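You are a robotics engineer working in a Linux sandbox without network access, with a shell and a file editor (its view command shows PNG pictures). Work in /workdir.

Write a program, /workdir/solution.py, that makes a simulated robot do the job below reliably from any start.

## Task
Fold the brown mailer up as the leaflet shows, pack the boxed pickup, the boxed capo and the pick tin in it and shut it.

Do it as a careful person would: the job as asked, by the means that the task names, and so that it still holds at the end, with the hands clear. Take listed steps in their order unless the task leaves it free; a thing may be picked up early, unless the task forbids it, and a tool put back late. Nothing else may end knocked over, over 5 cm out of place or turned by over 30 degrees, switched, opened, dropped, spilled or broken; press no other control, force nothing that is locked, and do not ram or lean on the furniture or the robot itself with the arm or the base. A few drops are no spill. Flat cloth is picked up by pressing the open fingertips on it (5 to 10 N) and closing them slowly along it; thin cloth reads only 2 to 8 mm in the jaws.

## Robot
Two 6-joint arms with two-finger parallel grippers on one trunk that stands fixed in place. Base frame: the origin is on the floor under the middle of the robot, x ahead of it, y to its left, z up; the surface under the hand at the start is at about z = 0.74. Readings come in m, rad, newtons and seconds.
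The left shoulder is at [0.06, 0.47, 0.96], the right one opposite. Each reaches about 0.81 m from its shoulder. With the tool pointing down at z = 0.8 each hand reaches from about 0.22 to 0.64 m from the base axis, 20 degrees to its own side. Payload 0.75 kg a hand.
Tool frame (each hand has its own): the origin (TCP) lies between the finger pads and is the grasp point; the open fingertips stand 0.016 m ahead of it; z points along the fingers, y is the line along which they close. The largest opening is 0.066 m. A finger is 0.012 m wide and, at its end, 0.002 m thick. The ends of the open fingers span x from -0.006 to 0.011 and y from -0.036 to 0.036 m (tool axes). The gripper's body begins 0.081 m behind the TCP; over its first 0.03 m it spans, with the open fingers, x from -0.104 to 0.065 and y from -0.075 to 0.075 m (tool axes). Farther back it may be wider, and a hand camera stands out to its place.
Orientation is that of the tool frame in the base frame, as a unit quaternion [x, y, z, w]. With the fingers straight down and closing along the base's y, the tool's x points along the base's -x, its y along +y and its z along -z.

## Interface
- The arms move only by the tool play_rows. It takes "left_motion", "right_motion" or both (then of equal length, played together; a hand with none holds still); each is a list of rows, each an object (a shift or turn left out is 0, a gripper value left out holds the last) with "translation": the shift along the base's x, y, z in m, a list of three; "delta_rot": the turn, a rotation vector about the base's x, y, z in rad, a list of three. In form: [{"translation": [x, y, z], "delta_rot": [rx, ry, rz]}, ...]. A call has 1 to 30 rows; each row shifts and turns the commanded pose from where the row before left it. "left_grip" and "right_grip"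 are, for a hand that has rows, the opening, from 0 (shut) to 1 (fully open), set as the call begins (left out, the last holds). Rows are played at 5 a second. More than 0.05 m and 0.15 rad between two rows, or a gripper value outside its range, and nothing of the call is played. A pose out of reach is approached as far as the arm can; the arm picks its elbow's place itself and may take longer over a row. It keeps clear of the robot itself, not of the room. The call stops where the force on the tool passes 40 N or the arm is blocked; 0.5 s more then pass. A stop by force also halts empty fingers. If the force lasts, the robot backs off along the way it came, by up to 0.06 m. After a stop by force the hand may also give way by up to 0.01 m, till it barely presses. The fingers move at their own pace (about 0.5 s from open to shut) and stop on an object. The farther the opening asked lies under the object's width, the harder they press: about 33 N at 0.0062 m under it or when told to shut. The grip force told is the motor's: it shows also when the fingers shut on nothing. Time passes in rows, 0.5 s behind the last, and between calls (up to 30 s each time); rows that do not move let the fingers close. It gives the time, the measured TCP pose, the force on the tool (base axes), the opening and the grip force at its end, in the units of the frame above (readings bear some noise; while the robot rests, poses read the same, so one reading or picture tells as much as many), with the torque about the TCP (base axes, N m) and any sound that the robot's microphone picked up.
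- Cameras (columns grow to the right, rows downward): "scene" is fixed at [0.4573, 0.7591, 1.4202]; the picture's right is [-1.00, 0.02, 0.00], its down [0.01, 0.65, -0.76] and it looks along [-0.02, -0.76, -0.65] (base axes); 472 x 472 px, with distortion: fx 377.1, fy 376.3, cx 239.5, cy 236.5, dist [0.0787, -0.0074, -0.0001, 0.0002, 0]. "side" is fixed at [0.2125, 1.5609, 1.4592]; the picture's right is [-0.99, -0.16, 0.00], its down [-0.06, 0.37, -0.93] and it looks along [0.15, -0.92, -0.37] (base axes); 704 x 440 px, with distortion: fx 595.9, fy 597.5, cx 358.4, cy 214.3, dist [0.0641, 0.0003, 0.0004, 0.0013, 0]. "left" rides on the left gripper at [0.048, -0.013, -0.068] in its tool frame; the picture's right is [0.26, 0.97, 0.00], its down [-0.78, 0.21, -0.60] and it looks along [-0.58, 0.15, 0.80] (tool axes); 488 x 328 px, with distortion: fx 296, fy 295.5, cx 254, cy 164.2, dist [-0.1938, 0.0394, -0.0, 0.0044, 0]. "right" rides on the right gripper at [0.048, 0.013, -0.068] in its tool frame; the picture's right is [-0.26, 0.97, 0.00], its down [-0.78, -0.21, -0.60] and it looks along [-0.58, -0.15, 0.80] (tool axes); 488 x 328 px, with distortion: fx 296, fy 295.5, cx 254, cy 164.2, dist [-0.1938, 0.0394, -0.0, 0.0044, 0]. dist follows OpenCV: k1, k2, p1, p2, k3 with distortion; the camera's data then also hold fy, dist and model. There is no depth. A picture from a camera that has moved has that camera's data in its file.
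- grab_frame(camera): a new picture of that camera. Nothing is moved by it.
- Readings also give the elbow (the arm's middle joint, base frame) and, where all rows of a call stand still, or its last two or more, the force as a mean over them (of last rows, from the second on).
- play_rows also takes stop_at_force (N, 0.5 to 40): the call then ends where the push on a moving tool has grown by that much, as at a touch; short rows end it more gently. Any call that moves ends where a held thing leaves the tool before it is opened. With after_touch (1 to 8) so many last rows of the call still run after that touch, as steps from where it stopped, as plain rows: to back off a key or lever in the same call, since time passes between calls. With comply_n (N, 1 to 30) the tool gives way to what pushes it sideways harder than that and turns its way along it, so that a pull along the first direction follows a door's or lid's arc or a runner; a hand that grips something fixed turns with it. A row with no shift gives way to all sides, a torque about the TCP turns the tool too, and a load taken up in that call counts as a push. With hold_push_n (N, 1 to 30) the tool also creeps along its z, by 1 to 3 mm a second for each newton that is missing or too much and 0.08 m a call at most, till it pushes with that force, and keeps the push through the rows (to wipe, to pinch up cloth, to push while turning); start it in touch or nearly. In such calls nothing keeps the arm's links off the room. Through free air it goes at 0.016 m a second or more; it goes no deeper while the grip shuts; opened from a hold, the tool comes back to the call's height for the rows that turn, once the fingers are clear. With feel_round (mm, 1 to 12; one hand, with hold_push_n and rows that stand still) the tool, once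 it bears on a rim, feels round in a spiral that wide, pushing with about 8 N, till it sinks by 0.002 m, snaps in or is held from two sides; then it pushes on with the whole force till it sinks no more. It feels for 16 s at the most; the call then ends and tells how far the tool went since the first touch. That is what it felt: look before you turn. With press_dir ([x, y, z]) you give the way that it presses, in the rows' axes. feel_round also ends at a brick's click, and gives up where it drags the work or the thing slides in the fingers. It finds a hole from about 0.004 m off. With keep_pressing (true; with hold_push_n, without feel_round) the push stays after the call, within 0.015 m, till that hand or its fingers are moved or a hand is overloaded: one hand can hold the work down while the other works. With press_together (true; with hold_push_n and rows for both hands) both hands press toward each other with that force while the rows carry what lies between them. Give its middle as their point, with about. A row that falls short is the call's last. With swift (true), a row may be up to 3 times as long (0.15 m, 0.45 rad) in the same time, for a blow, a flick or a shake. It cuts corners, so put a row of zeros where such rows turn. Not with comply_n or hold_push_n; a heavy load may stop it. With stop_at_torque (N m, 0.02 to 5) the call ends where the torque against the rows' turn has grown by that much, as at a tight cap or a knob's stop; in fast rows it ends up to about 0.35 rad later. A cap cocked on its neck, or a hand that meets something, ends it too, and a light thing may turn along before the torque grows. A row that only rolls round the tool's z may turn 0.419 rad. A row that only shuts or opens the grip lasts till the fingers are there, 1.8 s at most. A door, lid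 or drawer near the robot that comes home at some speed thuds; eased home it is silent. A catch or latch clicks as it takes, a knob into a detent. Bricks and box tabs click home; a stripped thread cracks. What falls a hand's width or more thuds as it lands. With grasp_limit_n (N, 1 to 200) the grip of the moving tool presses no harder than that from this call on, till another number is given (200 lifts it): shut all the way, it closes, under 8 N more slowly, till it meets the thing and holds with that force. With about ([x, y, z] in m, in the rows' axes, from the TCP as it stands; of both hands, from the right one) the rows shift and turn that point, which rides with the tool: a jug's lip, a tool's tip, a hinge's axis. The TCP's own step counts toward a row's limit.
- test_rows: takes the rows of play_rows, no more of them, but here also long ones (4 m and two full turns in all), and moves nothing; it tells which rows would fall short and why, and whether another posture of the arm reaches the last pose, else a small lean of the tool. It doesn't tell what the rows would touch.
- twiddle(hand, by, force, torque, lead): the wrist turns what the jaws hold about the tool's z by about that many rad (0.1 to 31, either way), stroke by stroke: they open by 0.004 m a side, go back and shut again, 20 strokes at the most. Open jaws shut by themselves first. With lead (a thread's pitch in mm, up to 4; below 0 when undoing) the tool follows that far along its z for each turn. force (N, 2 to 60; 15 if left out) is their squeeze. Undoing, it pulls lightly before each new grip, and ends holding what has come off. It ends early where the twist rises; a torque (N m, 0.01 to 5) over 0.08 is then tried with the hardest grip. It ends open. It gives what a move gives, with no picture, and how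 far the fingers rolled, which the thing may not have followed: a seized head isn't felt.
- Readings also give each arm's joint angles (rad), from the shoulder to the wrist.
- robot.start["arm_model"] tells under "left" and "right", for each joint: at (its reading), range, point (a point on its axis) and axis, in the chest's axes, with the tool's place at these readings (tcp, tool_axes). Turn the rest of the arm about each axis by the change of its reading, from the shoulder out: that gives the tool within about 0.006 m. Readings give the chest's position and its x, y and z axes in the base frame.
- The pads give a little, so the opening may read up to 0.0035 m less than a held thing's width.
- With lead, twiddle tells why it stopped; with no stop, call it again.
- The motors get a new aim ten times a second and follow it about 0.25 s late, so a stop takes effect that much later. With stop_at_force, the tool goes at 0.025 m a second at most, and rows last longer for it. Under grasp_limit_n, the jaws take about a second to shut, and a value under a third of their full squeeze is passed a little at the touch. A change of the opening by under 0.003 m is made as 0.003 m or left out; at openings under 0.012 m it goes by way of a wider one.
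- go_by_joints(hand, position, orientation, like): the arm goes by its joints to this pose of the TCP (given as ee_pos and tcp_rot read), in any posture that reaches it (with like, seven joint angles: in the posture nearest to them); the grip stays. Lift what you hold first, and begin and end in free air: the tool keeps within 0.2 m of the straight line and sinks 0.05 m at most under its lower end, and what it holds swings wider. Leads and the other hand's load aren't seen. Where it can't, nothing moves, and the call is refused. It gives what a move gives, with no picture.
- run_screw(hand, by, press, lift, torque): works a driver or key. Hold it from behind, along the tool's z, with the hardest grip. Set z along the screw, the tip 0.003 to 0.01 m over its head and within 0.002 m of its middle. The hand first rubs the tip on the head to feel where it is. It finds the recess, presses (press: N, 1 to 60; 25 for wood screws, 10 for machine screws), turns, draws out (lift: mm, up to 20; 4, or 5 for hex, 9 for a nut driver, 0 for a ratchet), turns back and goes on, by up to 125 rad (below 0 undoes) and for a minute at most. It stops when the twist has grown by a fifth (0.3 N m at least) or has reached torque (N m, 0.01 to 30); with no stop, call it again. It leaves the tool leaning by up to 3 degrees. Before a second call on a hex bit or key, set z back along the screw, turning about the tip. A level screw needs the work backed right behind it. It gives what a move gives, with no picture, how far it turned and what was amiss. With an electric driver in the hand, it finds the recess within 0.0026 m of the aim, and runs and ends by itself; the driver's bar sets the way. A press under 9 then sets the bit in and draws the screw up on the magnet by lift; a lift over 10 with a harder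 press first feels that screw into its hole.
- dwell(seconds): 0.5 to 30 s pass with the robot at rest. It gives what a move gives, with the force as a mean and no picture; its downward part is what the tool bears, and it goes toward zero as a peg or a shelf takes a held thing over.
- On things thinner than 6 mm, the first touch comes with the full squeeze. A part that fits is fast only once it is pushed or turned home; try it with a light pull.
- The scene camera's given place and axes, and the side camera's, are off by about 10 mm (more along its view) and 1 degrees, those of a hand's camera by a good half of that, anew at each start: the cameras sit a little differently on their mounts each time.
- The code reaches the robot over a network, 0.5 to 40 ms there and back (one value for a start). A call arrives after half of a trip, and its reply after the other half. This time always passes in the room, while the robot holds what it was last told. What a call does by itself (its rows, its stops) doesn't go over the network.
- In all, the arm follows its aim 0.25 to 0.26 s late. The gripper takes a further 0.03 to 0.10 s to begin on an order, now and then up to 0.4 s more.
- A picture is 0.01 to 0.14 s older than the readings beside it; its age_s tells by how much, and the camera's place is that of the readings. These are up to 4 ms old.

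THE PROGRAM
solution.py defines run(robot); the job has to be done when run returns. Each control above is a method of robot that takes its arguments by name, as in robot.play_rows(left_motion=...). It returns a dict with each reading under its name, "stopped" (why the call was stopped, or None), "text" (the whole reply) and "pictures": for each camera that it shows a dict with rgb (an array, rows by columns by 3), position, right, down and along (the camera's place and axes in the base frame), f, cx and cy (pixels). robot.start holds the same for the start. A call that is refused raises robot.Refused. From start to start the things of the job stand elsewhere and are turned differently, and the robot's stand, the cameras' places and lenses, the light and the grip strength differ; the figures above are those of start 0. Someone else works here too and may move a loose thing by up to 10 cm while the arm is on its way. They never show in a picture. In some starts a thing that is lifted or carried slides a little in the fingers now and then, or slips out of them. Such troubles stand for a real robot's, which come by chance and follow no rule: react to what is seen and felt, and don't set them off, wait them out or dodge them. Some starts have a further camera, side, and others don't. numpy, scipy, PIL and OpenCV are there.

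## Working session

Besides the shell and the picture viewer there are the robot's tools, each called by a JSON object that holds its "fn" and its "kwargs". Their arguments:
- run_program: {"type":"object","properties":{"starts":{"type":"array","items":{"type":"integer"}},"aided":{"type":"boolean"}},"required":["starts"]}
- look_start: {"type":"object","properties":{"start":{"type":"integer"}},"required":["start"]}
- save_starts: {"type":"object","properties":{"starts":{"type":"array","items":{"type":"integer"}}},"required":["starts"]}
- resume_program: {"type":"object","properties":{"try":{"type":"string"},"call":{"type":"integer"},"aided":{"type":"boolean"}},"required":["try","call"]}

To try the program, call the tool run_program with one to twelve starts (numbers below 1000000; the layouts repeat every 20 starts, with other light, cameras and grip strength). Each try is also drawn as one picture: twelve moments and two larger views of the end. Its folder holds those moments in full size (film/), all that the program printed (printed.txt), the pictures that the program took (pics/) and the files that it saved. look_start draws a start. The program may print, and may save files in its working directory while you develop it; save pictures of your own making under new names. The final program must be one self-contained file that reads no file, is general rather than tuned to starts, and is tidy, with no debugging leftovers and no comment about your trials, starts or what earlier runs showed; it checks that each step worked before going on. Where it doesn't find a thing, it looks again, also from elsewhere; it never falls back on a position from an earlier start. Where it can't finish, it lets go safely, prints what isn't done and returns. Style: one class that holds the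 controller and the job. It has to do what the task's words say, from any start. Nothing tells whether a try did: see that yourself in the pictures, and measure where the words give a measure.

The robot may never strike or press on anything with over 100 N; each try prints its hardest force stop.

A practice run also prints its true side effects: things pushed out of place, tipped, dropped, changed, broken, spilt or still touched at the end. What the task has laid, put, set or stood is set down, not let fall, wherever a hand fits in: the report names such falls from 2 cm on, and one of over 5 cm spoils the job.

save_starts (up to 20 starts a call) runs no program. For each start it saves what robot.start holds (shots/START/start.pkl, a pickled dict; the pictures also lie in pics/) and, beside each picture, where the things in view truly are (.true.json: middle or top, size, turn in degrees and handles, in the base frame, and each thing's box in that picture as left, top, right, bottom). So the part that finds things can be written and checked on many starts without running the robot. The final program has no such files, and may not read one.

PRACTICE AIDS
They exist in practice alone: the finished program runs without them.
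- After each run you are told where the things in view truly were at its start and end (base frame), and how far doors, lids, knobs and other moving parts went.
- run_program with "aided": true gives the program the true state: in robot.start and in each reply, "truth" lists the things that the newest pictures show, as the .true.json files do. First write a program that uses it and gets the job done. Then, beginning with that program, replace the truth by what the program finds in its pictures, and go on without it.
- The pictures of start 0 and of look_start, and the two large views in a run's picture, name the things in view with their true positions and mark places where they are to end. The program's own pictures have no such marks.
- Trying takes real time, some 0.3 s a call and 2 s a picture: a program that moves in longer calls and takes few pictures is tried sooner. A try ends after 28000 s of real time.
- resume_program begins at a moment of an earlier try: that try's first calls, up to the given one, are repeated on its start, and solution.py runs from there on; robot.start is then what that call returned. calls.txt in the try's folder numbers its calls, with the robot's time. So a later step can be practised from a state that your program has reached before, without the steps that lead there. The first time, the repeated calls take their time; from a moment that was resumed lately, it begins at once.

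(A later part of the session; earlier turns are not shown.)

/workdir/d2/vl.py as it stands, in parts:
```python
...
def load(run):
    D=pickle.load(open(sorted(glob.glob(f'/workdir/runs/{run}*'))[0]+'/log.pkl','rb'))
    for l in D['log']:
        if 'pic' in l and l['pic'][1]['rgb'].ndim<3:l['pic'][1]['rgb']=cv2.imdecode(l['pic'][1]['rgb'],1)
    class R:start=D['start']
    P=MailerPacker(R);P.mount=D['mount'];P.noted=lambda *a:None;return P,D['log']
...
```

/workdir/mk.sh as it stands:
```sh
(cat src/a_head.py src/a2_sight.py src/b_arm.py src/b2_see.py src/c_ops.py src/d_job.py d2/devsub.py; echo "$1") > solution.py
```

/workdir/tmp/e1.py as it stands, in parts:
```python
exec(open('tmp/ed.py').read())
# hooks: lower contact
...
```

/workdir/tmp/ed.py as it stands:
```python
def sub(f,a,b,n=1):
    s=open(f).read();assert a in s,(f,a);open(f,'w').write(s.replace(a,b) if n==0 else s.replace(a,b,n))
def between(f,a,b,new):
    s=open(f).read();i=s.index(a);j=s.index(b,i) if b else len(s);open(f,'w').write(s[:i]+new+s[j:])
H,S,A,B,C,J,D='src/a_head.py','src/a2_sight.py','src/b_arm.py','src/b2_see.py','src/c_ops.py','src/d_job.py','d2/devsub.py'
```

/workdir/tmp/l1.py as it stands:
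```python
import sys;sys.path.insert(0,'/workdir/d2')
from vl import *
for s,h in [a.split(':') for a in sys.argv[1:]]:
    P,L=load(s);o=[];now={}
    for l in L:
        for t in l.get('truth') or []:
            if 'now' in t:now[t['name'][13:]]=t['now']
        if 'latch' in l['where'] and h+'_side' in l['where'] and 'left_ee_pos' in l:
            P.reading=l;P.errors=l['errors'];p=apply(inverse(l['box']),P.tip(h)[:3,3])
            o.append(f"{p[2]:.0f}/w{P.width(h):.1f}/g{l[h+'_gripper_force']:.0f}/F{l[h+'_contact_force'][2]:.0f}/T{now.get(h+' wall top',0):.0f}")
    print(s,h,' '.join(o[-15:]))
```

```bash
cd /workdir && diff src_bak4/c_ops.py src/c_ops.py | sed -n 1,130p; for r in 069_start303 069_start305 069_start304 069_start313; do python tmp/l1.py $r:right $r:left; done 2>&1 | cut -c1-420
```

```text
23c23,24
<         self.move(hand, self.goal[hand] @ shift(0, 0, -back), step=15)
---
>         way = [self.goal[hand] @ shift(0, 0, -far) for far in np.linspace(0, back, 5)[1:]]
>         self.move(hand, *(pose for pose in way if self.slack(hand, pose[None]) > BEYOND_REACH), step=20)
41a43
>         way = {angle: self.on_panel(panel, grip, {fold: angle}) for angle in angles}
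43,44c45,48
<         self.move(hand, *(self.on_panel(panel, grip, {fold: a}) for a in angles), turn=7.5)
<         self.folds[fold] = angle
---
>         try:
>             self.move(hand, *way.values(), turn=7.5)
>         finally:
>             self.folds[fold] = min(way, key=lambda angle: np.linalg.norm(turn_between(way[angle], self.goal[hand])))
49c53
<         count = int(max(abs(spot - start) / (12, 12, 3))) + 1
---
>         count = int(max(abs(spot - start) / (12, 12, 3)) * (3 if self.packed else 1)) + 1
138c142
<     def push_over(self, hand, finger, length, top, tilt, lean, seconds, first=8):
---
>     def push_over(self, hand, finger, length, top, tilt, lean, seconds, first, deep=21):
140c144
<         self.move(hand, *(finger(angle, length, tilt) @ shift(0, 0, np.clip(0.6 * length * cos_sin(angle)[1] / cos_sin(tilt)[0], 7, 21))
---
>         self.move(hand, *(finger(angle, length, tilt) @ shift(0, 0, np.clip(0.6 * length * cos_sin(angle)[1] / cos_sin(tilt)[0], 7, deep))
143c147
<         sweep = [finger(angle, length - 21, np.interp(angle, (90, 125), (tilt, lean))) for angle in np.linspace(95 - tilt, top - 4, 10)]
---
>         sweep = [finger(angle, length - deep, np.interp(angle, (90, 125), (tilt, lean))) for angle in np.linspace(95 - tilt, top - 4, 10)]
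151,152c155,158
<         finger = self.finger_at(panel, along, camera)
<         tilt, first = 8 if 'top' in panel else 24, np.clip(self.folds[panel] - 10, 0, 45)
---
>         """Fold up a flap. A side wall is pushed low down, or it might bend at the second of its twin creases."""
>         tilt, deep, width = (8, 39, 54) if 'top' in panel else (24, 21, 36)
>         finger = functools.partial(self.finger_at(panel, along, camera), width=width)
>         first = np.clip(self.folds[panel] - 10, 0, 45)
155,156c161,162
<             self.catch_edge(hand, finger, length, 37 if 'top' in panel else 22)
<             self.move(hand, finger(5, length + 20, tilt), grip=36, step=8)
---
>             self.catch_edge(hand, self.finger_at(panel, along, camera), length, 37 if 'top' in panel else 22)
>             self.move(hand, finger(5, length + 20, tilt), grip=width, step=8)
158c164
<             self.travel(hand, finger(first + 5, length + 20, tilt), grip=36)
---
>             self.travel(hand, finger(first + 5, length + 20, tilt), grip=width)
160c166
<         self.push_over(hand, finger, length, top, tilt, lean, seconds, first + 8)
---
>         self.push_over(hand, finger, length, top, tilt, lean, seconds, first + 8, deep)
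169c175,180
<         self.turn(hand, panel, panel, top)
---
>         try:
>             self.turn(hand, panel, panel, top)
>         except Trouble:
>             self.folds[panel] = SPRING_BACK * (self.folds[panel] - 11)
>             self.unsure.discard(panel)
>             raise
172c183
<         if self.width(hand) < 0.8 or np.linalg.norm((self.tip(hand) - self.goal[hand])[:3, 3]) > 20:
---
>         if self.width(hand) < 0.8 or np.linalg.norm(self.shortfall(hand)) > 20:
215c226
<         for tilt, radius, width in ((22, 55, OPEN), (10, 55, 56), (3, 48, 48), (3, 38, 42), (3, 33, 32), (0, 31, 22)):
---
>         for tilt, radius, width in ((22, 55, OPEN), (10, 55, 56), (3, 46, 50), (3, 34, 46), (3, 24, 41), (3, 21, 32), (0, 21, 25)):
218,219c229,230
<         self.latch(hand, self.straddle(hand, slant, 90, 0, 30, 14))
<         self.folds.update({hand + ' outer': 90, hand + ' top': 90, hand + ' inner': 90})
---
>         self.latch(hand, self.straddle(hand, slant, 90, 0, self.tip(hand)[2, 3] - self.box[2, 3] - CARD / 2, 14))
>         self.folds.update({hand + ' outer': 90, hand + ' top': 82, hand + ' inner': 98})
223c234
<         """Squeeze the inner wall home in pulses, for its tabs drag on the floor; then wipe it down until they click."""
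---
>         """Squeeze the inner wall home in pulses, for its tabs drag on the floor; between them the jaws slide lower."""
225,226c236
<         rocked = spin(self.box[:3, 1], 7 * SIDE[hand], pose[:3, 3]) @ pose
<         for _ in range(10):
---
>         for pulse in range(15):
232c242,243
<                 break
---
>                 self.pinching.add(hand)
>                 return self.press_tabs(hand)
234c245
<                 self.move(hand, rocked, turn=3)
---
>                 self.move(hand, spin(self.box[:3, 1], min(7 + pulse / 2, 11) * SIDE[hand], pose[:3, 3]) @ pose, turn=3)
237a249,252
>             if pulse > 2 and self.width(hand) > 17 and pose[2, 3] > self.box[2, 3] + 21:
>                 self.move(hand, push=-11 * UP, least=3)
>                 pose = shift((self.tip(hand) - pose)[2, 3] * UP) @ pose
>                 self.move(hand, pose, push=(0, 0, 0))
239,240c254,257
<         else:
<             raise Trouble('the inner wall did not come home')
---
>         raise Trouble('the inner wall did not come home')
> 
>     def press_tabs(self, hand):
>         """Bear down on a pinched side wall until its tabs click into the floor."""
242,244c259,261
<         height = self.tip(hand)[2, 3]
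<         for force in np.arange(4, 18, 1.5):
<             self.move(hand, push=-force * UP, least=2)
---
>         self.move(hand, grip=0, squeeze=20, least=3)
>         for force in range(8, 27, 2):
>             self.move(hand, push=-force * UP, least=3)
246c263,264
<             if height - self.tip(hand)[2, 3] > (5 if self.clicks else 12):
---
>             if self.clicks and force > 14:
>                 self.latched.add(hand)
250d267
<         self.pinching.add(hand)
258a276
>         self.box = self.box @ shift(0, apply(inverse(self.box), self.tip(hand)[:3, 3])[1] + 61, 0)
265c283
<                  @ hand_pose((0, 0, 0), camera, PACK_SLANT, camera + 180) for camera in (0, 180) for roll in range(-24, 25, 6)}
---
>                  @ hand_pose((0, 0, 0), camera, PACK_SLANT, camera + 180) for camera in (0, 180) for roll in range(-18, 19, 3)}
267c285,293
<         return grips[max(grips, key=lambda key: min(slacks[key], 0.04) + slacks[key] / 1000 - abs(key[1]) / 5000)]
069_start303 right 40/w20.3/g7/F9/T96 40/w19.7/g30/F9/T96 40/w14.2/g33/F-4/T77 40/w14.8/g7/F-3/T77 40/w15.1/g7/F9/T77 40/w13.3/g33/F10/T74 40/w13.9/g7/F9/T74 40/w13.9/g7/F9/T74 39/w8.4/g33/F9/T70 39/w9.0/g7/F8/T70 35/w9.3/g6/F10/T70 30/w9.9/g8/F11/T70 26/w9.3/g6/F9/T70 26/w9.3/g5/F-10/T70 27/w8.4/g33/F-10/T70
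069_start303 left 35/w14.2/g7/F9/T74 35/w8.4/g22/F11/T71 35/w8.4/g22/F10/T71 35/w8.4/g22/F10/T72 35/w8.4/g22/F14/T72 34/w8.4/g22/F11/T73 34/w8.4/g22/F14/T74 34/w8.4/g22/F13/T74 34/w8.4/g22/F17/T75 34/w8.4/g23/F16/T78 34/w8.4/g23/F18/T79 33/w8.4/g22/F20/T80 33/w8.4/g23/F20/T81 34/w8.4/g23/F-3/T81 34/w8.4/g22/F-3/T81
069_start305 right 42/w15.0/g20/F-0/T81 42/w15.4/g6/F-1/T80 41/w15.8/g7/F8/T80 41/w14.7/g33/F9/T79 41/w9.2/g33/F0/T69 41/w10.3/g8/F1/T69 40/w9.7/g4/F7/T70 40/w8.4/g33/F6/T70 40/w9.0/g8/F8/T70 37/w9.5/g6/F8/T70 33/w9.7/g6/F10/T70 29/w9.7/g7/F9/T70 20/w9.7/g5/F8/T70 23/w9.5/g5/F-9/T70 25/w8.6/g33/F-10/T70
069_start305 left 35/w19.4/g33/F11/T91 36/w13.9/g32/F-0/T76 36/w14.3/g7/F0/T76 35/w15.0/g7/F10/T76 35/w8.4/g27/F8/T70 34/w9.0/g7/F7/T78 33/w9.0/g6/F8/T80 32/w9.2/g7/F11/T80 28/w9.2/g6/F8/T80 29/w9.0/g6/F-7/T80 29/w8.4/g33/F-6/T80
069_start304 right 39/w20.3/g5/F8/T94 39/w19.8/g21/F8/T94 39/w17.4/g15/F-1/T86 40/w17.8/g5/F-1/T86 39/w18.5/g7/F6/T86 39/w17.8/g22/F8/T86 39/w12.3/g21/F1/T72 39/w13.0/g5/F-1/T72 38/w13.1/g6/F10/T72 38/w9.2/g22/F9/T69 38/w9.1/g6/F8/T70 30/w9.7/g4/F8/T70 21/w9.5/g4/F6/T70 23/w9.4/g3/F-10/T70 25/w8.5/g22/F-8/T70
069_start304 left 36/w15.3/g22/F-2/T79 36/w15.9/g5/F-2/T79 35/w16.4/g7/F8/T79 35/w15.3/g22/F6/T78 36/w9.4/g21/F-2/T70 35/w10.1/g6/F-3/T76 33/w9.4/g4/F8/T80 33/w8.5/g23/F9/T80 33/w9.1/g6/F7/T80 32/w9.2/g6/F9/T80 31/w9.4/g6/F9/T80 30/w9.2/g5/F8/T80 25/w9.4/g4/F7/T81 27/w9.2/g4/F-7/T81 28/w8.5/g22/F-9/T81
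069_start313 right 39/w18.3/g25/F-4/T90 40/w14.3/g28/F-4/T78 40/w15.2/g6/F-5/T78 39/w15.4/g7/F6/T78 39/w14.3/g28/F6/T77 39/w9.2/g28/F-4/T69 39/w10.1/g6/F-4/T69 38/w9.2/g4/F6/T70 38/w8.4/g28/F8/T70 38/w8.8/g7/F6/T70 33/w9.2/g5/F7/T70 28/w9.5/g5/F7/T70 23/w9.7/g6/F10/T71 25/w9.2/g4/F-9/T71 26/w8.4/g28/F-10/T70
069_start313 left 35/w15.0/g7/F-4/T77 34/w15.6/g7/F7/T77 34/w14.1/g28/F8/T73 34/w8.8/g26/F-5/T70 34/w9.9/g6/F-4/T77 33/w9.2/g5/F7/T80 33/w8.6/g28/F8/T80 33/w9.0/g7/F8/T80 32/w9.2/g6/F9/T81 31/w9.2/g6/F8/T81 30/w9.2/g5/F10/T81 28/w9.2/g6/F9/T81 26/w9.5/g6/F9/T81 28/w9.2/g6/F-8/T81 30/w8.4/g28/F-7/T81
```

```bash
cd /workdir && cat tmp/g1.py; python tmp/g1.py 069_start304 069_start309 069_start310 069_start303 069_start305 2>&1 | cut -c1-250 | tail -60
```

```text
import sys,pickle,glob,numpy as np
np.set_printoptions(precision=0,suppress=True,linewidth=200)
for s in sys.argv[1:]:
  L=pickle.load(open(glob.glob(f'runs/{s}')[0]+'/log.pkl','rb'))['log'];print(s)
  for n in ('boxed pickup','boxed capo','pick tin'):
    last=None;out=[]
    for l in L:
        T={t['name']:t for t in l.get('truth') or []}
        if 'brown mailer' not in T: continue
        m=T['brown mailer'];a=np.radians(m['yaw']);R=np.array([[np.cos(a),np.sin(a)],[-np.sin(a),np.cos(a)]])
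        if n in T and T[n]['centre'][2]<.757:
                p=R@(np.subtract(T[n]['centre'],m['centre'])[:2])*1000
                if np.abs(p).max()<90 and (last is None or np.abs(p-last).max()>2.5): last=p;out.append(f"{l['n']}{[w for w in l['where'] if w not in('move','move_hands','play','call','peek','snap','wait','travel','view')][-1]}:{p}{(T[n]['yaw']-m['yaw'])%180:.0f}")
    print('  ',' '.join(out[-7:]))
069_start304
   834touch_down:[1. 2.]90 885set_down:[-5.  2.]86 932set_down:[-2.  3.]88 933set_down:[1. 3.]90 953slide:[ 7. -9.]91
   881set_down:[53.  0.]91 953slide:[54. -6.]94
   933set_down:[-52.   2.]90 953slide:[-45. -30.]90
069_start309
   831touch_down:[-0. -3.]89 887set_down:[-4. -1.]89 933set_down:[ 3. -1.]89 953slide:[ 10. -10.]91
   882touch_down:[54.  0.]90 1084pinch:[55. -2.]91
   933set_down:[-54.   5.]88 953slide:[-46. -31.]90 967steady:[-46. -28.]90
069_start310
   875touch_down:[-4. -1.]90 976touch_down:[-1. -1.]92 979set_down:[ 8. -0.]95 998slide:[11. -7.]97
   929touch_down:[55.  2.]90
   976touch_down:[-55.   1.]91 998slide:[-43. -30.]90 1133pinch:[-43. -27.]90
069_start303
   817set_down:[8. 2.]90 867set_down:[1. 1.]87 912set_down:[7. 3.]88
   867set_down:[58.  2.]90
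   912set_down:[-53.   4.]91
069_start305
   791touch_down:[ 1. -4.]91 846set_down:[-4. -3.]92 892set_down:[ 7. -2.]93
   842touch_down:[55. -2.]90
   892set_down:[-54.   2.]90
```

```bash
cd /workdir && cat d2/lg.py; for r in "069_start304 944 957" "069_start309 944 957" "069_start303 922 935"; do python d2/lg.py $r right | cut -c1-230; done; grep -n "^95[0-9]\|^94[0-9]" runs/069_start304/calls.txt | cut -c1-200
```

```text
import sys;sys.path.insert(0,'/workdir/d2')
from vl import *
P,L=load(sys.argv[1]);a,b=map(int,sys.argv[2:4])
for l in L:
    if a<=l['n']<=b and 'left_ee_pos' in l:
        P.reading=l;P.errors=l['errors'];o=''
        for h in (sys.argv[4:] or HANDS):o+=f" | {h[0]} {apply(inverse(l['box']),P.tip(h)[:3,3])} e{l['box'][:3,:3].T@(P.tip(h)-l['goal'][h])[:3,3]} F{np.round(l[h+'_contact_force'])} w{P.width(h):.1f}"
        print(l['n'],'/'.join(w for w in l['where'][1:] if w not in('move','move_hands','play','call'))[-28:],o,(l['stopped'] or '')[:30])
944 lap/look/look/view/snap/wait  | r [ 78.3 -19.2 181.8] e[2.  1.5 4.4] F[-0. -0. -7.] w66.0 
946 _wall/hold_wall/pinch/travel  | r [100.1 -21.8 109.5] e[ 0.4 -0.4 -0.5] F[-11. -12.   2.] w66.0 
947 _wall/hold_wall/pinch/travel  | r [ 99.7 -22.4  88.4] e[ 0.  -1.1 -1.3] F[-1.  1.  4.] w43.9 
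948 ring_by_wall/hold_wall/pinch  | r [100.4   7.8  42.9] e[ 0.7 -0.8 -0.6] F[-13. -17.   4.] w43.9 
949 ring_by_wall/hold_wall/pinch  | r [100.4   8.3  42.9] e[ 0.7 -0.3 -0.6] F[-6. -8.  4.] w8.6 
951 ng_by_wall/bring/park/travel  | r [100.4   8.6  42.9] e[ 0.7 -0.  -0.6] F[-6. -8.  4.] w8.6 
952 ng_by_wall/bring/park/travel  | r [100.4   8.7  42.9] e[ 0.7  0.1 -0.6] F[-7. -7.  4.] w8.6 
953 ng_by_wall/bring/carry/slide  | r [98.2  7.8 42.8] e[-1.5 -0.8 -0.7] F[ -7. -17.   2.] w8.8 
954 /bring/look/look/view/travel  | r [97.7  7.7 42.8] e[-2.  -0.9 -0.7] F[-4. -7.  2.] w8.8 
955 /bring/look/look/view/travel  | r [97.7  7.7 42.8] e[-2.  -0.9 -0.7] F[-3. -8.  3.] w8.8 
956 /bring/look/look/view/travel  | r [97.7  7.7 42.8] e[-2.  -0.9 -0.7] F[-4. -6.  2.] w8.8 
957 ing/look/look/view/snap/wait  | r [97.8  7.3 42.8] e[-1.9 -1.3 -0.7] F[-3. -7.  3.] w8.8 
944 lap/look/look/view/snap/wait  | r [-81.6 -67.9 186.5] e[-1.3 -1.7 -0.9] F[ 1. 10. -2.] w65.8 
946 _wall/hold_wall/pinch/travel  | r [135.  -35.8 106.5] e[ 2.7 -0.7 -3.5] F[-0. -1.  3.] w65.8 
947 _wall/hold_wall/pinch/travel  | r [ 97.5 -19.4  85.9] e[-2.2  1.9 -3.7] F[2. 1. 2.] w43.7 
948 ring_by_wall/hold_wall/pinch  | r [99.5  8.2 41.3] e[-0.2 -0.4 -2.2] F[-12. -15.   3.] w43.7 
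949 ring_by_wall/hold_wall/pinch  | r [100.    8.6  41.2] e[ 0.3 -0.  -2.3] F[-7. -9.  3.] w8.5 
951 ng_by_wall/bring/park/travel  | r [100.    8.6  41.2] e[ 0.3 -0.  -2.3] F[-6. -8.  3.] w8.5 
952 ng_by_wall/bring/park/travel  | r [100.    8.6  41.2] e[ 0.3 -0.  -2.3] F[-6. -8.  3.] w8.5 
953 ng_by_wall/bring/carry/slide  | r [99.2  6.5 40.6] e[-0.5 -2.1 -2.9] F[ -6. -14.   2.] w8.5 
954 /bring/look/look/view/travel  | r [99.   6.5 40.6] e[-0.7 -2.1 -2.9] F[ -4. -12.   2.] w8.5 
955 /bring/look/look/view/travel  | r [98.9  6.5 40.6] e[-0.8 -2.1 -2.9] F[ -5. -11.   3.] w8.5 
956 ing/look/look/view/snap/wait  | r [98.9  6.5 40.6] e[-0.8 -2.1 -2.9] F[ -5. -11.   3.] w8.5 
922 lap/look/look/view/snap/wait  | r [-61.9 -19.8 185.3] e[ 0.  -1.4  0.8] F[ -7. -14.  -2.] w66.1 
924 _wall/hold_wall/pinch/travel  | r [100.  -23.6 110.6] e[ 0.3 -2.3  0.6] F[-9. -9.  2.] w66.1 
925 _wall/hold_wall/pinch/travel  | r [100.1 -23.2  88.2] e[ 0.4 -1.9 -1.5] F[1. 2. 4.] w44.1 
926 ring_by_wall/hold_wall/pinch  | r [98.5  6.9 42.8] e[-1.2 -1.7 -0.7] F[-12. -13.   3.] w44.1 
927 ring_by_wall/hold_wall/pinch  | r [98.8  7.4 42.9] e[-0.9 -1.2 -0.6] F[-13. -14.   4.] w8.4 
929 ng_by_wall/bring/park/travel  | r [98.8  7.5 42.8] e[-0.9 -1.1 -0.7] F[-12. -13.   3.] w8.4 
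930 ng_by_wall/bring/park/travel  | r [98.8  7.6 42.8] e[-0.9 -1.  -0.7] F[-11. -12.   4.] w8.4 
931 ng_by_wall/bring/carry/slide  | r [99.8  5.  42.2] e[ 0.1 -3.6 -1.3] F[ -6. -15.   2.] w8.4 
932 /bring/look/look/view/travel  | r [99.7  4.9 42.1] e[ 0.  -3.7 -1.4] F[ -6. -12.   2.] w8.4 
933 /bring/look/look/view/travel  | r [99.7  4.9 42. ] e[ 0.  -3.7 -1.5] F[ -5. -11.   3.] w8.4 
934 ing/look/look/view/snap/wait  | r [99.6  4.9 42. ] e[-0.1 -3.7 -1.5] F[ -5. -11.   2.] w8.4 
940:940 1504.1 s dwell
941:941 1511.3 s play_rows
942:942 1514.7 s play_rows
943:943 1515.4 s play_rows
944:944 1516.5 s dwell
945:945 1516.5 s grab_frame
946:946 1521.3 s play_rows
947:947 1522.6 s play_rows
948:948 1524.4 s play_rows
949:949 1525.9 s play_rows
950:950 1526.0 s grab_frame
951:951 1527.3 s play_rows
952:952 1528.1 s play_rows
953:953 1534.0 s play_rows
954:954 1541.2 s play_rows
955:955 1541.9 s play_rows
956:956 1542.7 s play_rows
957:957 1543.7 s dwell
958:958 1543.8 s grab_frame
959:959 1545.1 s play_rows
```

```bash
cd /workdir && cat > tmp/g2.py <<'E'
import sys,pickle,glob,numpy as np
np.set_printoptions(precision=1,suppress=True,linewidth=200)
for s in sys.argv[1:]:
  L=pickle.load(open(glob.glob(f'runs/{s}')[0]+'/log.pkl','rb'))['log']
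  c=[i for i,l in enumerate(L) if 'tuck_flap' in l['where'] and 'slide' in l['where']]
  if not c: continue
  i=c[0];print(s,L[i]['n'],len(c),L[i]['stopped'])
  def T(k):
    o={}
    for l in L[:k+1]:
      for t in l.get('truth') or []: o[t['name']]=t
    return o
  a,b=T(i-1),T(i)
  for n in b:
    t=b[n]
    if n.startswith('brown mailer') and n!='brown mailer':
      if 'now' in t and abs(t['now']-a[n]['now'])>2: print('   ',n,a[n]['now'],t['now'])
      continue
    if 'centre' in t and n in a and (len(sys.argv)<3 or np.abs(np.subtract(t['centre'],a[n]['centre'])).max()>.0005 or 'board' in n): print('   ',n,np.array(a[n]['centre'])*1000,a[n].get('yaw'),a[n].get('tilt'),'->',np.array(t['centre'])*1000,t.get('yaw'),t.get('tilt'),t.get('size') if 'board' in n or len(sys.argv)<3 else '')
E
python tmp/g2.py 069_start304 | cut -c1-200; python tmp/g2.py 069_start309 069_start310 069_start319 069_start303 069_start305 069_start313 069_start318| cut -c1-200
```

```text
069_start304 953 1 None
    brown mailer [355.  85. 741.] -12.0 0 -> [387. 126. 741.] -89.0 0 [0.206, 0.123, 0.003]
    boxed pickup [358.  88. 754.] -103.0 0 -> [378. 119. 754.] -178.0 0 [0.1, 0.045, 0.022]
    boxed capo [408.  73. 752.] 79.0 0 -> [382.  72. 752.] 5.0 0 [0.085, 0.036, 0.018]
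    pick tin [306.  99. 751.] 77.0 0 -> [356. 170. 751.] 1.0 0 [0.06, 0.042, 0.016]
    red goods board [ 410. -154.  744.] 142.0 0 -> [ 410. -154.  744.] 142.0 0 [0.13, 0.22, 0.009]
    orange patch cord [ 669. -214.  752.] None None -> [ 669. -214.  752.] None None None
    green band t-shirt [589. 894. 786.] None None -> [589. 894. 786.] None None None
    orange jack plug [652. -96. 756.] -179.0 90 -> [652. -96. 756.] -179.0 90 [0.014, 0.014, 0.072]
069_start309 953 1 None
    brown mailer [350.  89. 741.] -14.0 0 -> [376. 130. 741.] -90.0 0 
    boxed pickup [354.  87. 754.] -105.0 0 -> [366. 120. 754.] -179.0 0 
    boxed capo [405.  77. 752.] -104.0 0 -> [374.  74. 752.] -178.0 0 
    pick tin [300. 107. 751.] -106.0 0 -> [345. 176. 751.] -180.0 0 
    red goods board [ 299. -276.  744.] -35.0 0 -> [ 299. -276.  744.] -35.0 0 [0.13, 0.22, 0.009]
069_start310 998 2 None
    brown mailer [347.  92. 741.] -12.0 0 -> [369. 131. 742.] -90.0 0 
    boxed pickup [356.  90. 754.] -98.0 0 -> [362. 120. 754.] -173.0 0 
    boxed capo [402.  82. 752.] -102.0 0 -> [371.  75. 752.] -178.0 0 
    pick tin [295. 103. 751.] -102.0 0 -> [339. 174. 751.] -180.0 0 
    red goods board [ 410. -154.  744.] 19.0 0 -> [ 410. -154.  744.] 19.0 0 [0.13, 0.22, 0.009]
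069_start319 959 1 None
    brown mailer [358.  83. 741.] -11.0 0 -> [388. 128. 741.] -90.0 0 
    boxed pickup [372.  74. 754.] 90.0 0 -> [381. 112. 754.] 11.0 0 
    boxed capo [418.  73. 752.] -97.0 0 -> [390.  67. 752.] -176.0 0 
    pick tin [310.  89. 751.] 79.0 0 -> [369. 173. 751.] 4.0 0 
    red goods board [ 382. -201.  744.] -110.0 0 -> [ 382. -201.  744.] -110.0 0 [0.13, 0.22, 0.009]
    teal lead board [ 680. -225.  744.] -90.0 0 -> [ 680. -225.  744.] -90.0 0 [0.25, 0.3, 0.009]
069_start303 931 1 None
    brown mailer [355.  76. 741.] -14.0 0 -> [387. 120. 742.] -92.0 0 
    boxed pickup [362.  77. 754.] -106.0 0 -> [389. 113. 754.] 176.0 0 
    boxed capo [411.  64. 752.] -105.0 0 -> [387.  62. 752.] 177.0 0 
    pick tin [305.  92. 751.] -103.0 0 -> [393. 172. 751.] 178.0 0 
    red goods board [ 328. -116.  744.] -79.0 0 -> [ 328. -116.  744.] -79.0 0 [0.13, 0.22, 0.009]
069_start305 911 1 None
    brown mailer [348.  88. 742.] -13.0 0 -> [382. 129. 742.] -92.0 0 
    boxed pickup [352.  85. 754.] 81.0 0 -> [381. 124. 754.] 2.0 0 
    boxed capo [400.  74. 752.] 76.0 0 -> [379.  75. 752.] -2.0 0 
    pick tin [295. 101. 751.] 77.0 0 -> [385. 184. 751.] -2.0 0 
    red goods board [ 401. -183.  744.] -132.0 0 -> [ 401. -183.  744.] -132.0 0 [0.13, 0.22, 0.009]
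069_start313 909 1 None
    brown mailer [358.  84. 742.] -11.0 0 -> [391. 129. 742.] -89.0 0 
    boxed pickup [361.  83. 754.] -103.0 0 -> [389. 125. 754.] 179.0 0 
    boxed capo [413.  73. 752.] -101.0 0 -> [392.  73. 752.] -180.0 0 
    pick tin [306.  93. 751.] -100.0 0 -> [387. 181. 751.] -178.0 0 
    red goods board [ 432. -286.  744.] -87.0 0 -> [ 432. -286.  744.] -87.0 0 [0.13, 0.22, 0.009]
    teal lead board [ 730. -325.  744.] -90.0 0 -> [ 730. -325.  744.] -90.0 0 [0.25, 0.3, 0.009]
069_start318 930 1 None
    brown mailer [354.  84. 742.] -12.0 0 -> [386. 129. 742.] -91.0 0 
    boxed pickup [348.  92. 754.] 72.0 0 -> [392. 136. 754.] -8.0 0 
    boxed capo [408.  73. 752.] -102.0 0 -> [385.  74. 752.] 178.0 0 
    pick tin [300.  90. 751.] -107.0 0 -> [382. 184. 751.] 173.0 0 
    red goods board [ 328. -130.  744.] 81.0 0 -> [ 328. -130.  744.] 81.0 0 [0.13, 0.22, 0.009]
```

```bash
cd /workdir && python - <<'E'
exec(open('tmp/ed.py').read())
sub(C,"(3, 34, 46), (3, 24, 41), (3, 21, 32), (0, 21, 25))","(3, 35, 46), (3, 27, 41), (3, 24, 32), (0, 24, 25))")
sub(C,"pose[2, 3] > self.box[2, 3] + 21","pose[2, 3] > self.box[2, 3] + 25")
E
sh mk.sh && python d2/dry.py 2>&1 | tail -30; python -m pyflakes solution.py 2>&1 | head
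```

```text
back_wall/travel~ r   f-:F=10
right_side/roll r   house:T=8 cam:F=3 house:L=8 house:RW=8 rail:RI=0
left_side/roll l   house:T=8 house:L=8 house:LW=8 rail:LI=0
left_side/press_tabs r   cam:F=0
left_side/press_tabs l   house:L=8 house:LW=8
left_side/let_go l   house:L=8 house:LW=8
left_side/let_go r   cam:F=1 cam:RFE=3 cam:RO=1 rail:RT=6 cam:RI=6
wing/fold_wing/travel~ l   f-:LW=10
wing/fold_wing l   rail:LW=0
wing/fold_wing/travel~ r   f+:RW=10
wing/fold_wing r   rail:RW=0
calls 687
python3.13: No module named pyflakes
```

{"fn": "run_program", "kwargs": {"starts": [400,401,402,404,406,408,409,412,414,415,416,417], "aided": true}}

```text
start 400: the program ran to its end; ended at 946 s after 633 calls; force stops 0; side effects: none; picture: runs/070_start400/film.png
truly, at the start (base frame, m): brown mailer middle [0.358, 0.155, 0.741], turned -122.0 degrees; boxed pickup middle [0.353, -0.239, 0.76], turned -81.0 degrees; brown mailer inside top [0.361, 0.153, 0.743], turned -122.0 degrees; boxed capo middle [0.505, -0.215, 0.758], turned -81.0 degrees; pick tin middle [0.429, -0.227, 0.757], turned -81.0 degrees; brown mailer right outer wall middle [0.284, 0.038, 0.741], turned to 0.0 degrees (shut 90.0, open 0.0); brown mailer front wall middle [0.277, 0.206, 0.741], turned to 0.0 degrees (shut 90.0, open 0.0); brown mailer right front ear middle [0.209, 0.098, 0.741], turned to -0.0 degrees (shut 90.0, open 0.0); brown mailer back wall middle [0.439, 0.103, 0.741], turned to -0.0 degrees (shut 90.0, open 0.0); brown mailer right wall top middle [0.264, 0.006, 0.741], turned to 0.0 degrees (shut 90.0, open 0.0); brown mailer right back ear middle [0.369, -0.004, 0.741], turned to 0.0 degrees (shut 90.0, open 0.0); brown mailer right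 inner wall middle [0.244, -0.025, 0.741], turned to 0.0 degrees (shut 90.0, open 0.0); brown mailer left outer wall middle [0.431, 0.271, 0.741], turned to 0.0 degrees (shut 90.0, open 0.0); brown mailer left front ear middle [0.346, 0.313, 0.741], turned to -0.0 degrees (shut 90.0, open 0.0); brown mailer left back ear middle [0.506, 0.212, 0.741], turned to 0.0 degrees (shut 90.0, open 0.0); red goods board middle [0.427, -0.228, 0.744], turned -81.0 degrees
truly, at the end (base frame, m): brown mailer middle [0.291, 0.217, 0.742], turned -75.0 degrees; boxed pickup middle [0.353, -0.239, 0.76], turned -81.0 degrees; brown mailer inside top [0.295, 0.218, 0.744], turned -75.0 degrees; boxed capo middle [0.505, -0.215, 0.758], turned -81.0 degrees; pick tin middle [0.429, -0.227, 0.757], turned -81.0 degrees; brown mailer left inner wall middle [0.245, 0.392, 0.782], turned to 6.6 degrees (shut 90.0, open 0.0); brown mailer left back ear middle [0.357, 0.337, 0.769], turned to 92.2 degrees (shut 90.0, open 0.0); red goods board middle [0.427, -0.228, 0.744], turned -81.0 degrees; brown mailer left wall top middle [0.247, 0.385, 0.745], turned to 72.3 degrees (shut 90.0, open 0.0); brown mailer left outer wall middle [0.256, 0.351, 0.742], turned to -0.2 degrees (shut 90.0, open 0.0); brown mailer left lid wing middle [0.445, 0.38, 0.742], turned to 0.2 degrees (shut 90.0, open 0.0); brown mailer back wall middle [0.384, 0.242, 0.742], turned to -0.4 degrees (shut 90.0, open 0.0); brown mailer left front ear middle [0.167, 0.316, 0.741], turned to -1.4 degrees (shut 90.0, open 0.0); brown mailer lid middle [0.475, 0.266, 0.742], turned to 0.4 degrees (shut 90.0, open 0.0); brown mailer tuck flap middle [0.563, 0.289, 0.742], turned to -0.1 degrees (shut 90.0, open 0.0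); brown mailer right back ear middle [0.408, 0.146, 0.769], turned to 93.2 degrees (shut 90.0, open 0.0)
truly, parts that move: brown mailer right outer wall turns from 90 (shut) to 0 (open) degrees: 0 at the start, 0 to 11.7 on the way, 0.3 at the end; brown mailer front wall turns from 90 (shut) to 0 (open) degrees: 0 at the start, -1.8 to 0 on the way, -1 at the end; brown mailer right front ear turns from 90 (shut) to 0 (open) degrees: -0 at the start, -0 to 1.2 on the way, 1.2 at the end; brown mailer back wall turns from 90 (shut) to 0 (open) degrees: -0 at the start, -0.4 to 10.4 on the way, -0.4 at the end; brown mailer right wall top turns from 90 (shut) to 0 (open) degrees: 0 at the start, 0 to 147.8 on the way, 85.9 at the end; brown mailer right back ear turns from 90 (shut) to 0 (open) degrees: 0 at the start, 0 to 156.1 on the way, 93.2 at the end; brown mailer right inner wall turns from 90 (shut) to 0 (open) degrees: 0 at the start, 0 to 31.5 on the way, 14.8 at the end; brown mailer left outer wall turns from 90 (shut) to 0 (open) degrees: 0 at the start, -0.4 to 12.1 on the way, -0.2 at the end
TROUBLE 410 the edge did not come up ['left_hook', 'fold_up', 'fold_flat', 'catch_edge']
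TROUBLE 553 the arm was stopped: stopped in row 7 (left hand): the arm was blocked; the commanded pose is now the measured one ['front_wall', 'carry', 'slide', 'move_hands']
TROUBLE 590 the mailer is not to be seen ['look', 'look']
TROUBLE 623 the mailer is not to be seen ['look', 'look']
last done: creasing the right side wall cpu 32

start 401: the program ran to its end; ended at 1820 s after 1159 calls; force stops 2, the hardest at 46 N; side effects: none; picture: runs/070_start401/film.png
truly, at the start (base frame, m): brown mailer middle [0.333, 0.091, 0.741], turned -62.0 degrees; boxed pickup middle [0.267, -0.246, 0.76], turned -84.0 degrees; brown mailer inside top [0.336, 0.093, 0.743], turned -62.0 degrees; boxed capo middle [0.42, -0.231, 0.758], turned -84.0 degrees; pick tin middle [0.344, -0.239, 0.757], turned -84.0 degrees; red goods board middle [0.342, -0.239, 0.744], turned -84.0 degrees; brown mailer front wall middle [0.248, 0.046, 0.741], turned to 0.0 degrees (shut 90.0, open 0.0); brown mailer right front ear middle [0.308, -0.066, 0.741], turned to -0.0 degrees (shut 90.0, open 0.0); brown mailer right outer wall middle [0.397, -0.031, 0.741], turned to 0.0 degrees (shut 90.0, open 0.0); brown mailer right wall top middle [0.415, -0.065, 0.741], turned to 0.0 degrees (shut 90.0, open 0.0); brown mailer right inner wall middle [0.432, -0.098, 0.741], turned to 0.0 degrees (shut 90.0, open 0.0); brown mailer left front ear middle [0.189, 0.159, 0.741], turned to -0.0 degrees (shut 90.0, open 0.0); brown mailer back wall middle [0.418, 0.136, 0.741], turned to -0.0 degrees (shut 90.0, open 0.0); brown mailer right back ear middle [0.476, 0.022, 0.741], turned to 0.0 degrees (shut 90.0, open 0.0); brown mailer left outer wall middle [0.268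, 0.213, 0.741], turned to 0.0 degrees (shut 90.0, open 0.0); orange jack plug middle [0.602, -0.196, 0.756], turned -179.0 degrees
truly, at the end (base frame, m): red goods board middle [0.343, -0.238, 0.744], turned -84.0 degrees; brown mailer left wall top middle [0.388, 0.228, 0.811], turned to 81.8 degrees (shut 90.0, open 0.0); brown mailer left outer wall middle [0.388, 0.231, 0.776], turned to 89.7 degrees (shut 90.0, open 0.0); brown mailer left inner wall middle [0.388, 0.224, 0.777], turned to 97.5 degrees (shut 90.0, open 0.0); brown mailer left lid wing middle [0.388, 0.217, 0.782], turned to 95.4 degrees (shut 90.0, open 0.0); brown mailer lid middle [0.386, 0.127, 0.808], turned to 91.1 degrees (shut 90.0, open 0.0); brown mailer front wall middle [0.324, 0.129, 0.776], turned to 89.2 degrees (shut 90.0, open 0.0); brown mailer tuck flap middle [0.327, 0.129, 0.775], turned to 88.5 degrees (shut 90.0, open 0.0); orange jack plug middle [0.602, -0.196, 0.756], turned -179.0 degrees; orange patch cord middle [0.619, -0.314, 0.752]; brown mailer back wall middle [0.447, 0.126, 0.776], turned to 91.1 degrees (shut 90.0, open 0.0); brown mailer right wall top middle [0.384, 0.027, 0.811], turned to 84.9 degrees (shut 90.0, open 0.0); orange jack plug middle [0.636, -0.196, 0.756], turned -180.0 degrees; brown mailer right outer wall middle [0.384, 0.024, 0.776], turned to 89.6 degrees (shut 90.0, open 0.0); brown mailer right inner wall middle [0.384, 0.031, 0.777], turned to 94.5 degrees (shut 90.0, open 0.0); blue jack plug middle [0.676, -0.196, 0.756], turned -2.0 degrees
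truly, parts that move: brown mailer front wall turns from 90 (shut) to 0 (open) degrees: 0 at the start, 0 to 147.2 on the way, 89.2 at the end; brown mailer right front ear turns from 90 (shut) to 0 (open) degrees: -0 at the start, -28.4 to 144.2 on the way, 89.5 at the end; brown mailer right outer wall turns from 90 (shut) to 0 (open) degrees: 0 at the start, 0 to 90.4 on the way, 89.6 at the end; brown mailer right wall top turns from 90 (shut) to 0 (open) degrees: 0 at the start, 0 to 146.3 on the way, 84.9 at the end; brown mailer right inner wall turns from 90 (shut) to 0 (open) degrees: 0 at the start, 0 to 110.4 on the way, 94.5 at the end; brown mailer left front ear turns from 90 (shut) to 0 (open) degrees: -0 at the start, -28.4 to 146.7 on the way, 89.6 at the end; brown mailer back wall turns from 90 (shut) to 0 (open) degrees: -0 at the start, -0.5 to 92.2 on the way, 91.1 at the end; brown mailer right back ear turns from 90 (shut) to 0 (open) degrees: 0 at the start, 0 to 156.3 on the way, 89.6 at the end
TROUBLE 421 the arm was stopped: stopped in row 5 (right hand): the force on the tool passed its limit at 40 N (the readings are from after the stop); the commanded pose is now the measured one ['right_hook', 'fold_up', 'fold_flat', 'push_over']
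TROUBLE 476 the arm was stopped: stopped in row 17 (left hand): the force on the tool passed its limit at 46 N (the readings are from after the stop); the commanded pose is now the measured one ['right_hook', 'fold_up', 'fold_flat', 'push_over']
last done: shutting the lid cpu 48

start 402: the program ran to its end; ended at 1625 s after 1093 calls; force stops 1, the hardest at 40 N; side effects: none; picture: runs/070_start402/film.png
truly, at the start (base frame, m): brown mailer middle [0.291, 0.113, 0.741], turned -57.0 degrees; boxed pickup middle [0.605, -0.084, 0.76], turned 132.0 degrees; brown mailer inside top [0.294, 0.115, 0.743], turned -57.0 degrees; boxed capo middle [0.491, -0.187, 0.758], turned 132.0 degrees; pick tin middle [0.548, -0.135, 0.757], turned 132.0 degrees; brown mailer back wall middle [0.371, 0.165, 0.741], turned to -0.0 degrees (shut 90.0, open 0.0); brown mailer lid middle [0.451, 0.216, 0.741], turned to -0.0 degrees (shut 90.0, open 0.0); brown mailer right back ear middle [0.439, 0.057, 0.741], turned to 0.0 degrees (shut 90.0, open 0.0); brown mailer right lid wing middle [0.515, 0.117, 0.741], turned to 0.0 degrees (shut 90.0, open 0.0); brown mailer right outer wall middle [0.366, -0.003, 0.741], turned to 0.0 degrees (shut 90.0, open 0.0); brown mailer left back ear middle [0.301, 0.271, 0.741], turned to 0.0 degrees (shut 90.0, open 0.0); brown mailer right front ear middle [0.28, -0.046, 0.741], turned to -0.0 degrees (shut 90.0, open 0.0); brown mailer right inner wall middle [0.406, -0.066, 0.741], turned to 0.0 degrees (shut 90.0, open 0.0); brown mailer right wall top middle [0.386, -0.035, 0.741], turned to 0.0 degrees (shut 90.0, open 0.0); brown mailer left lid wing middle [0.387, 0.315, 0.741], turned to 0.0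 degrees (shut 90.0, open 0.0); brown mailer tuck flap middle [0.527, 0.265, 0.741], turned to -0.0 degrees (shut 90.0, open 0.0)
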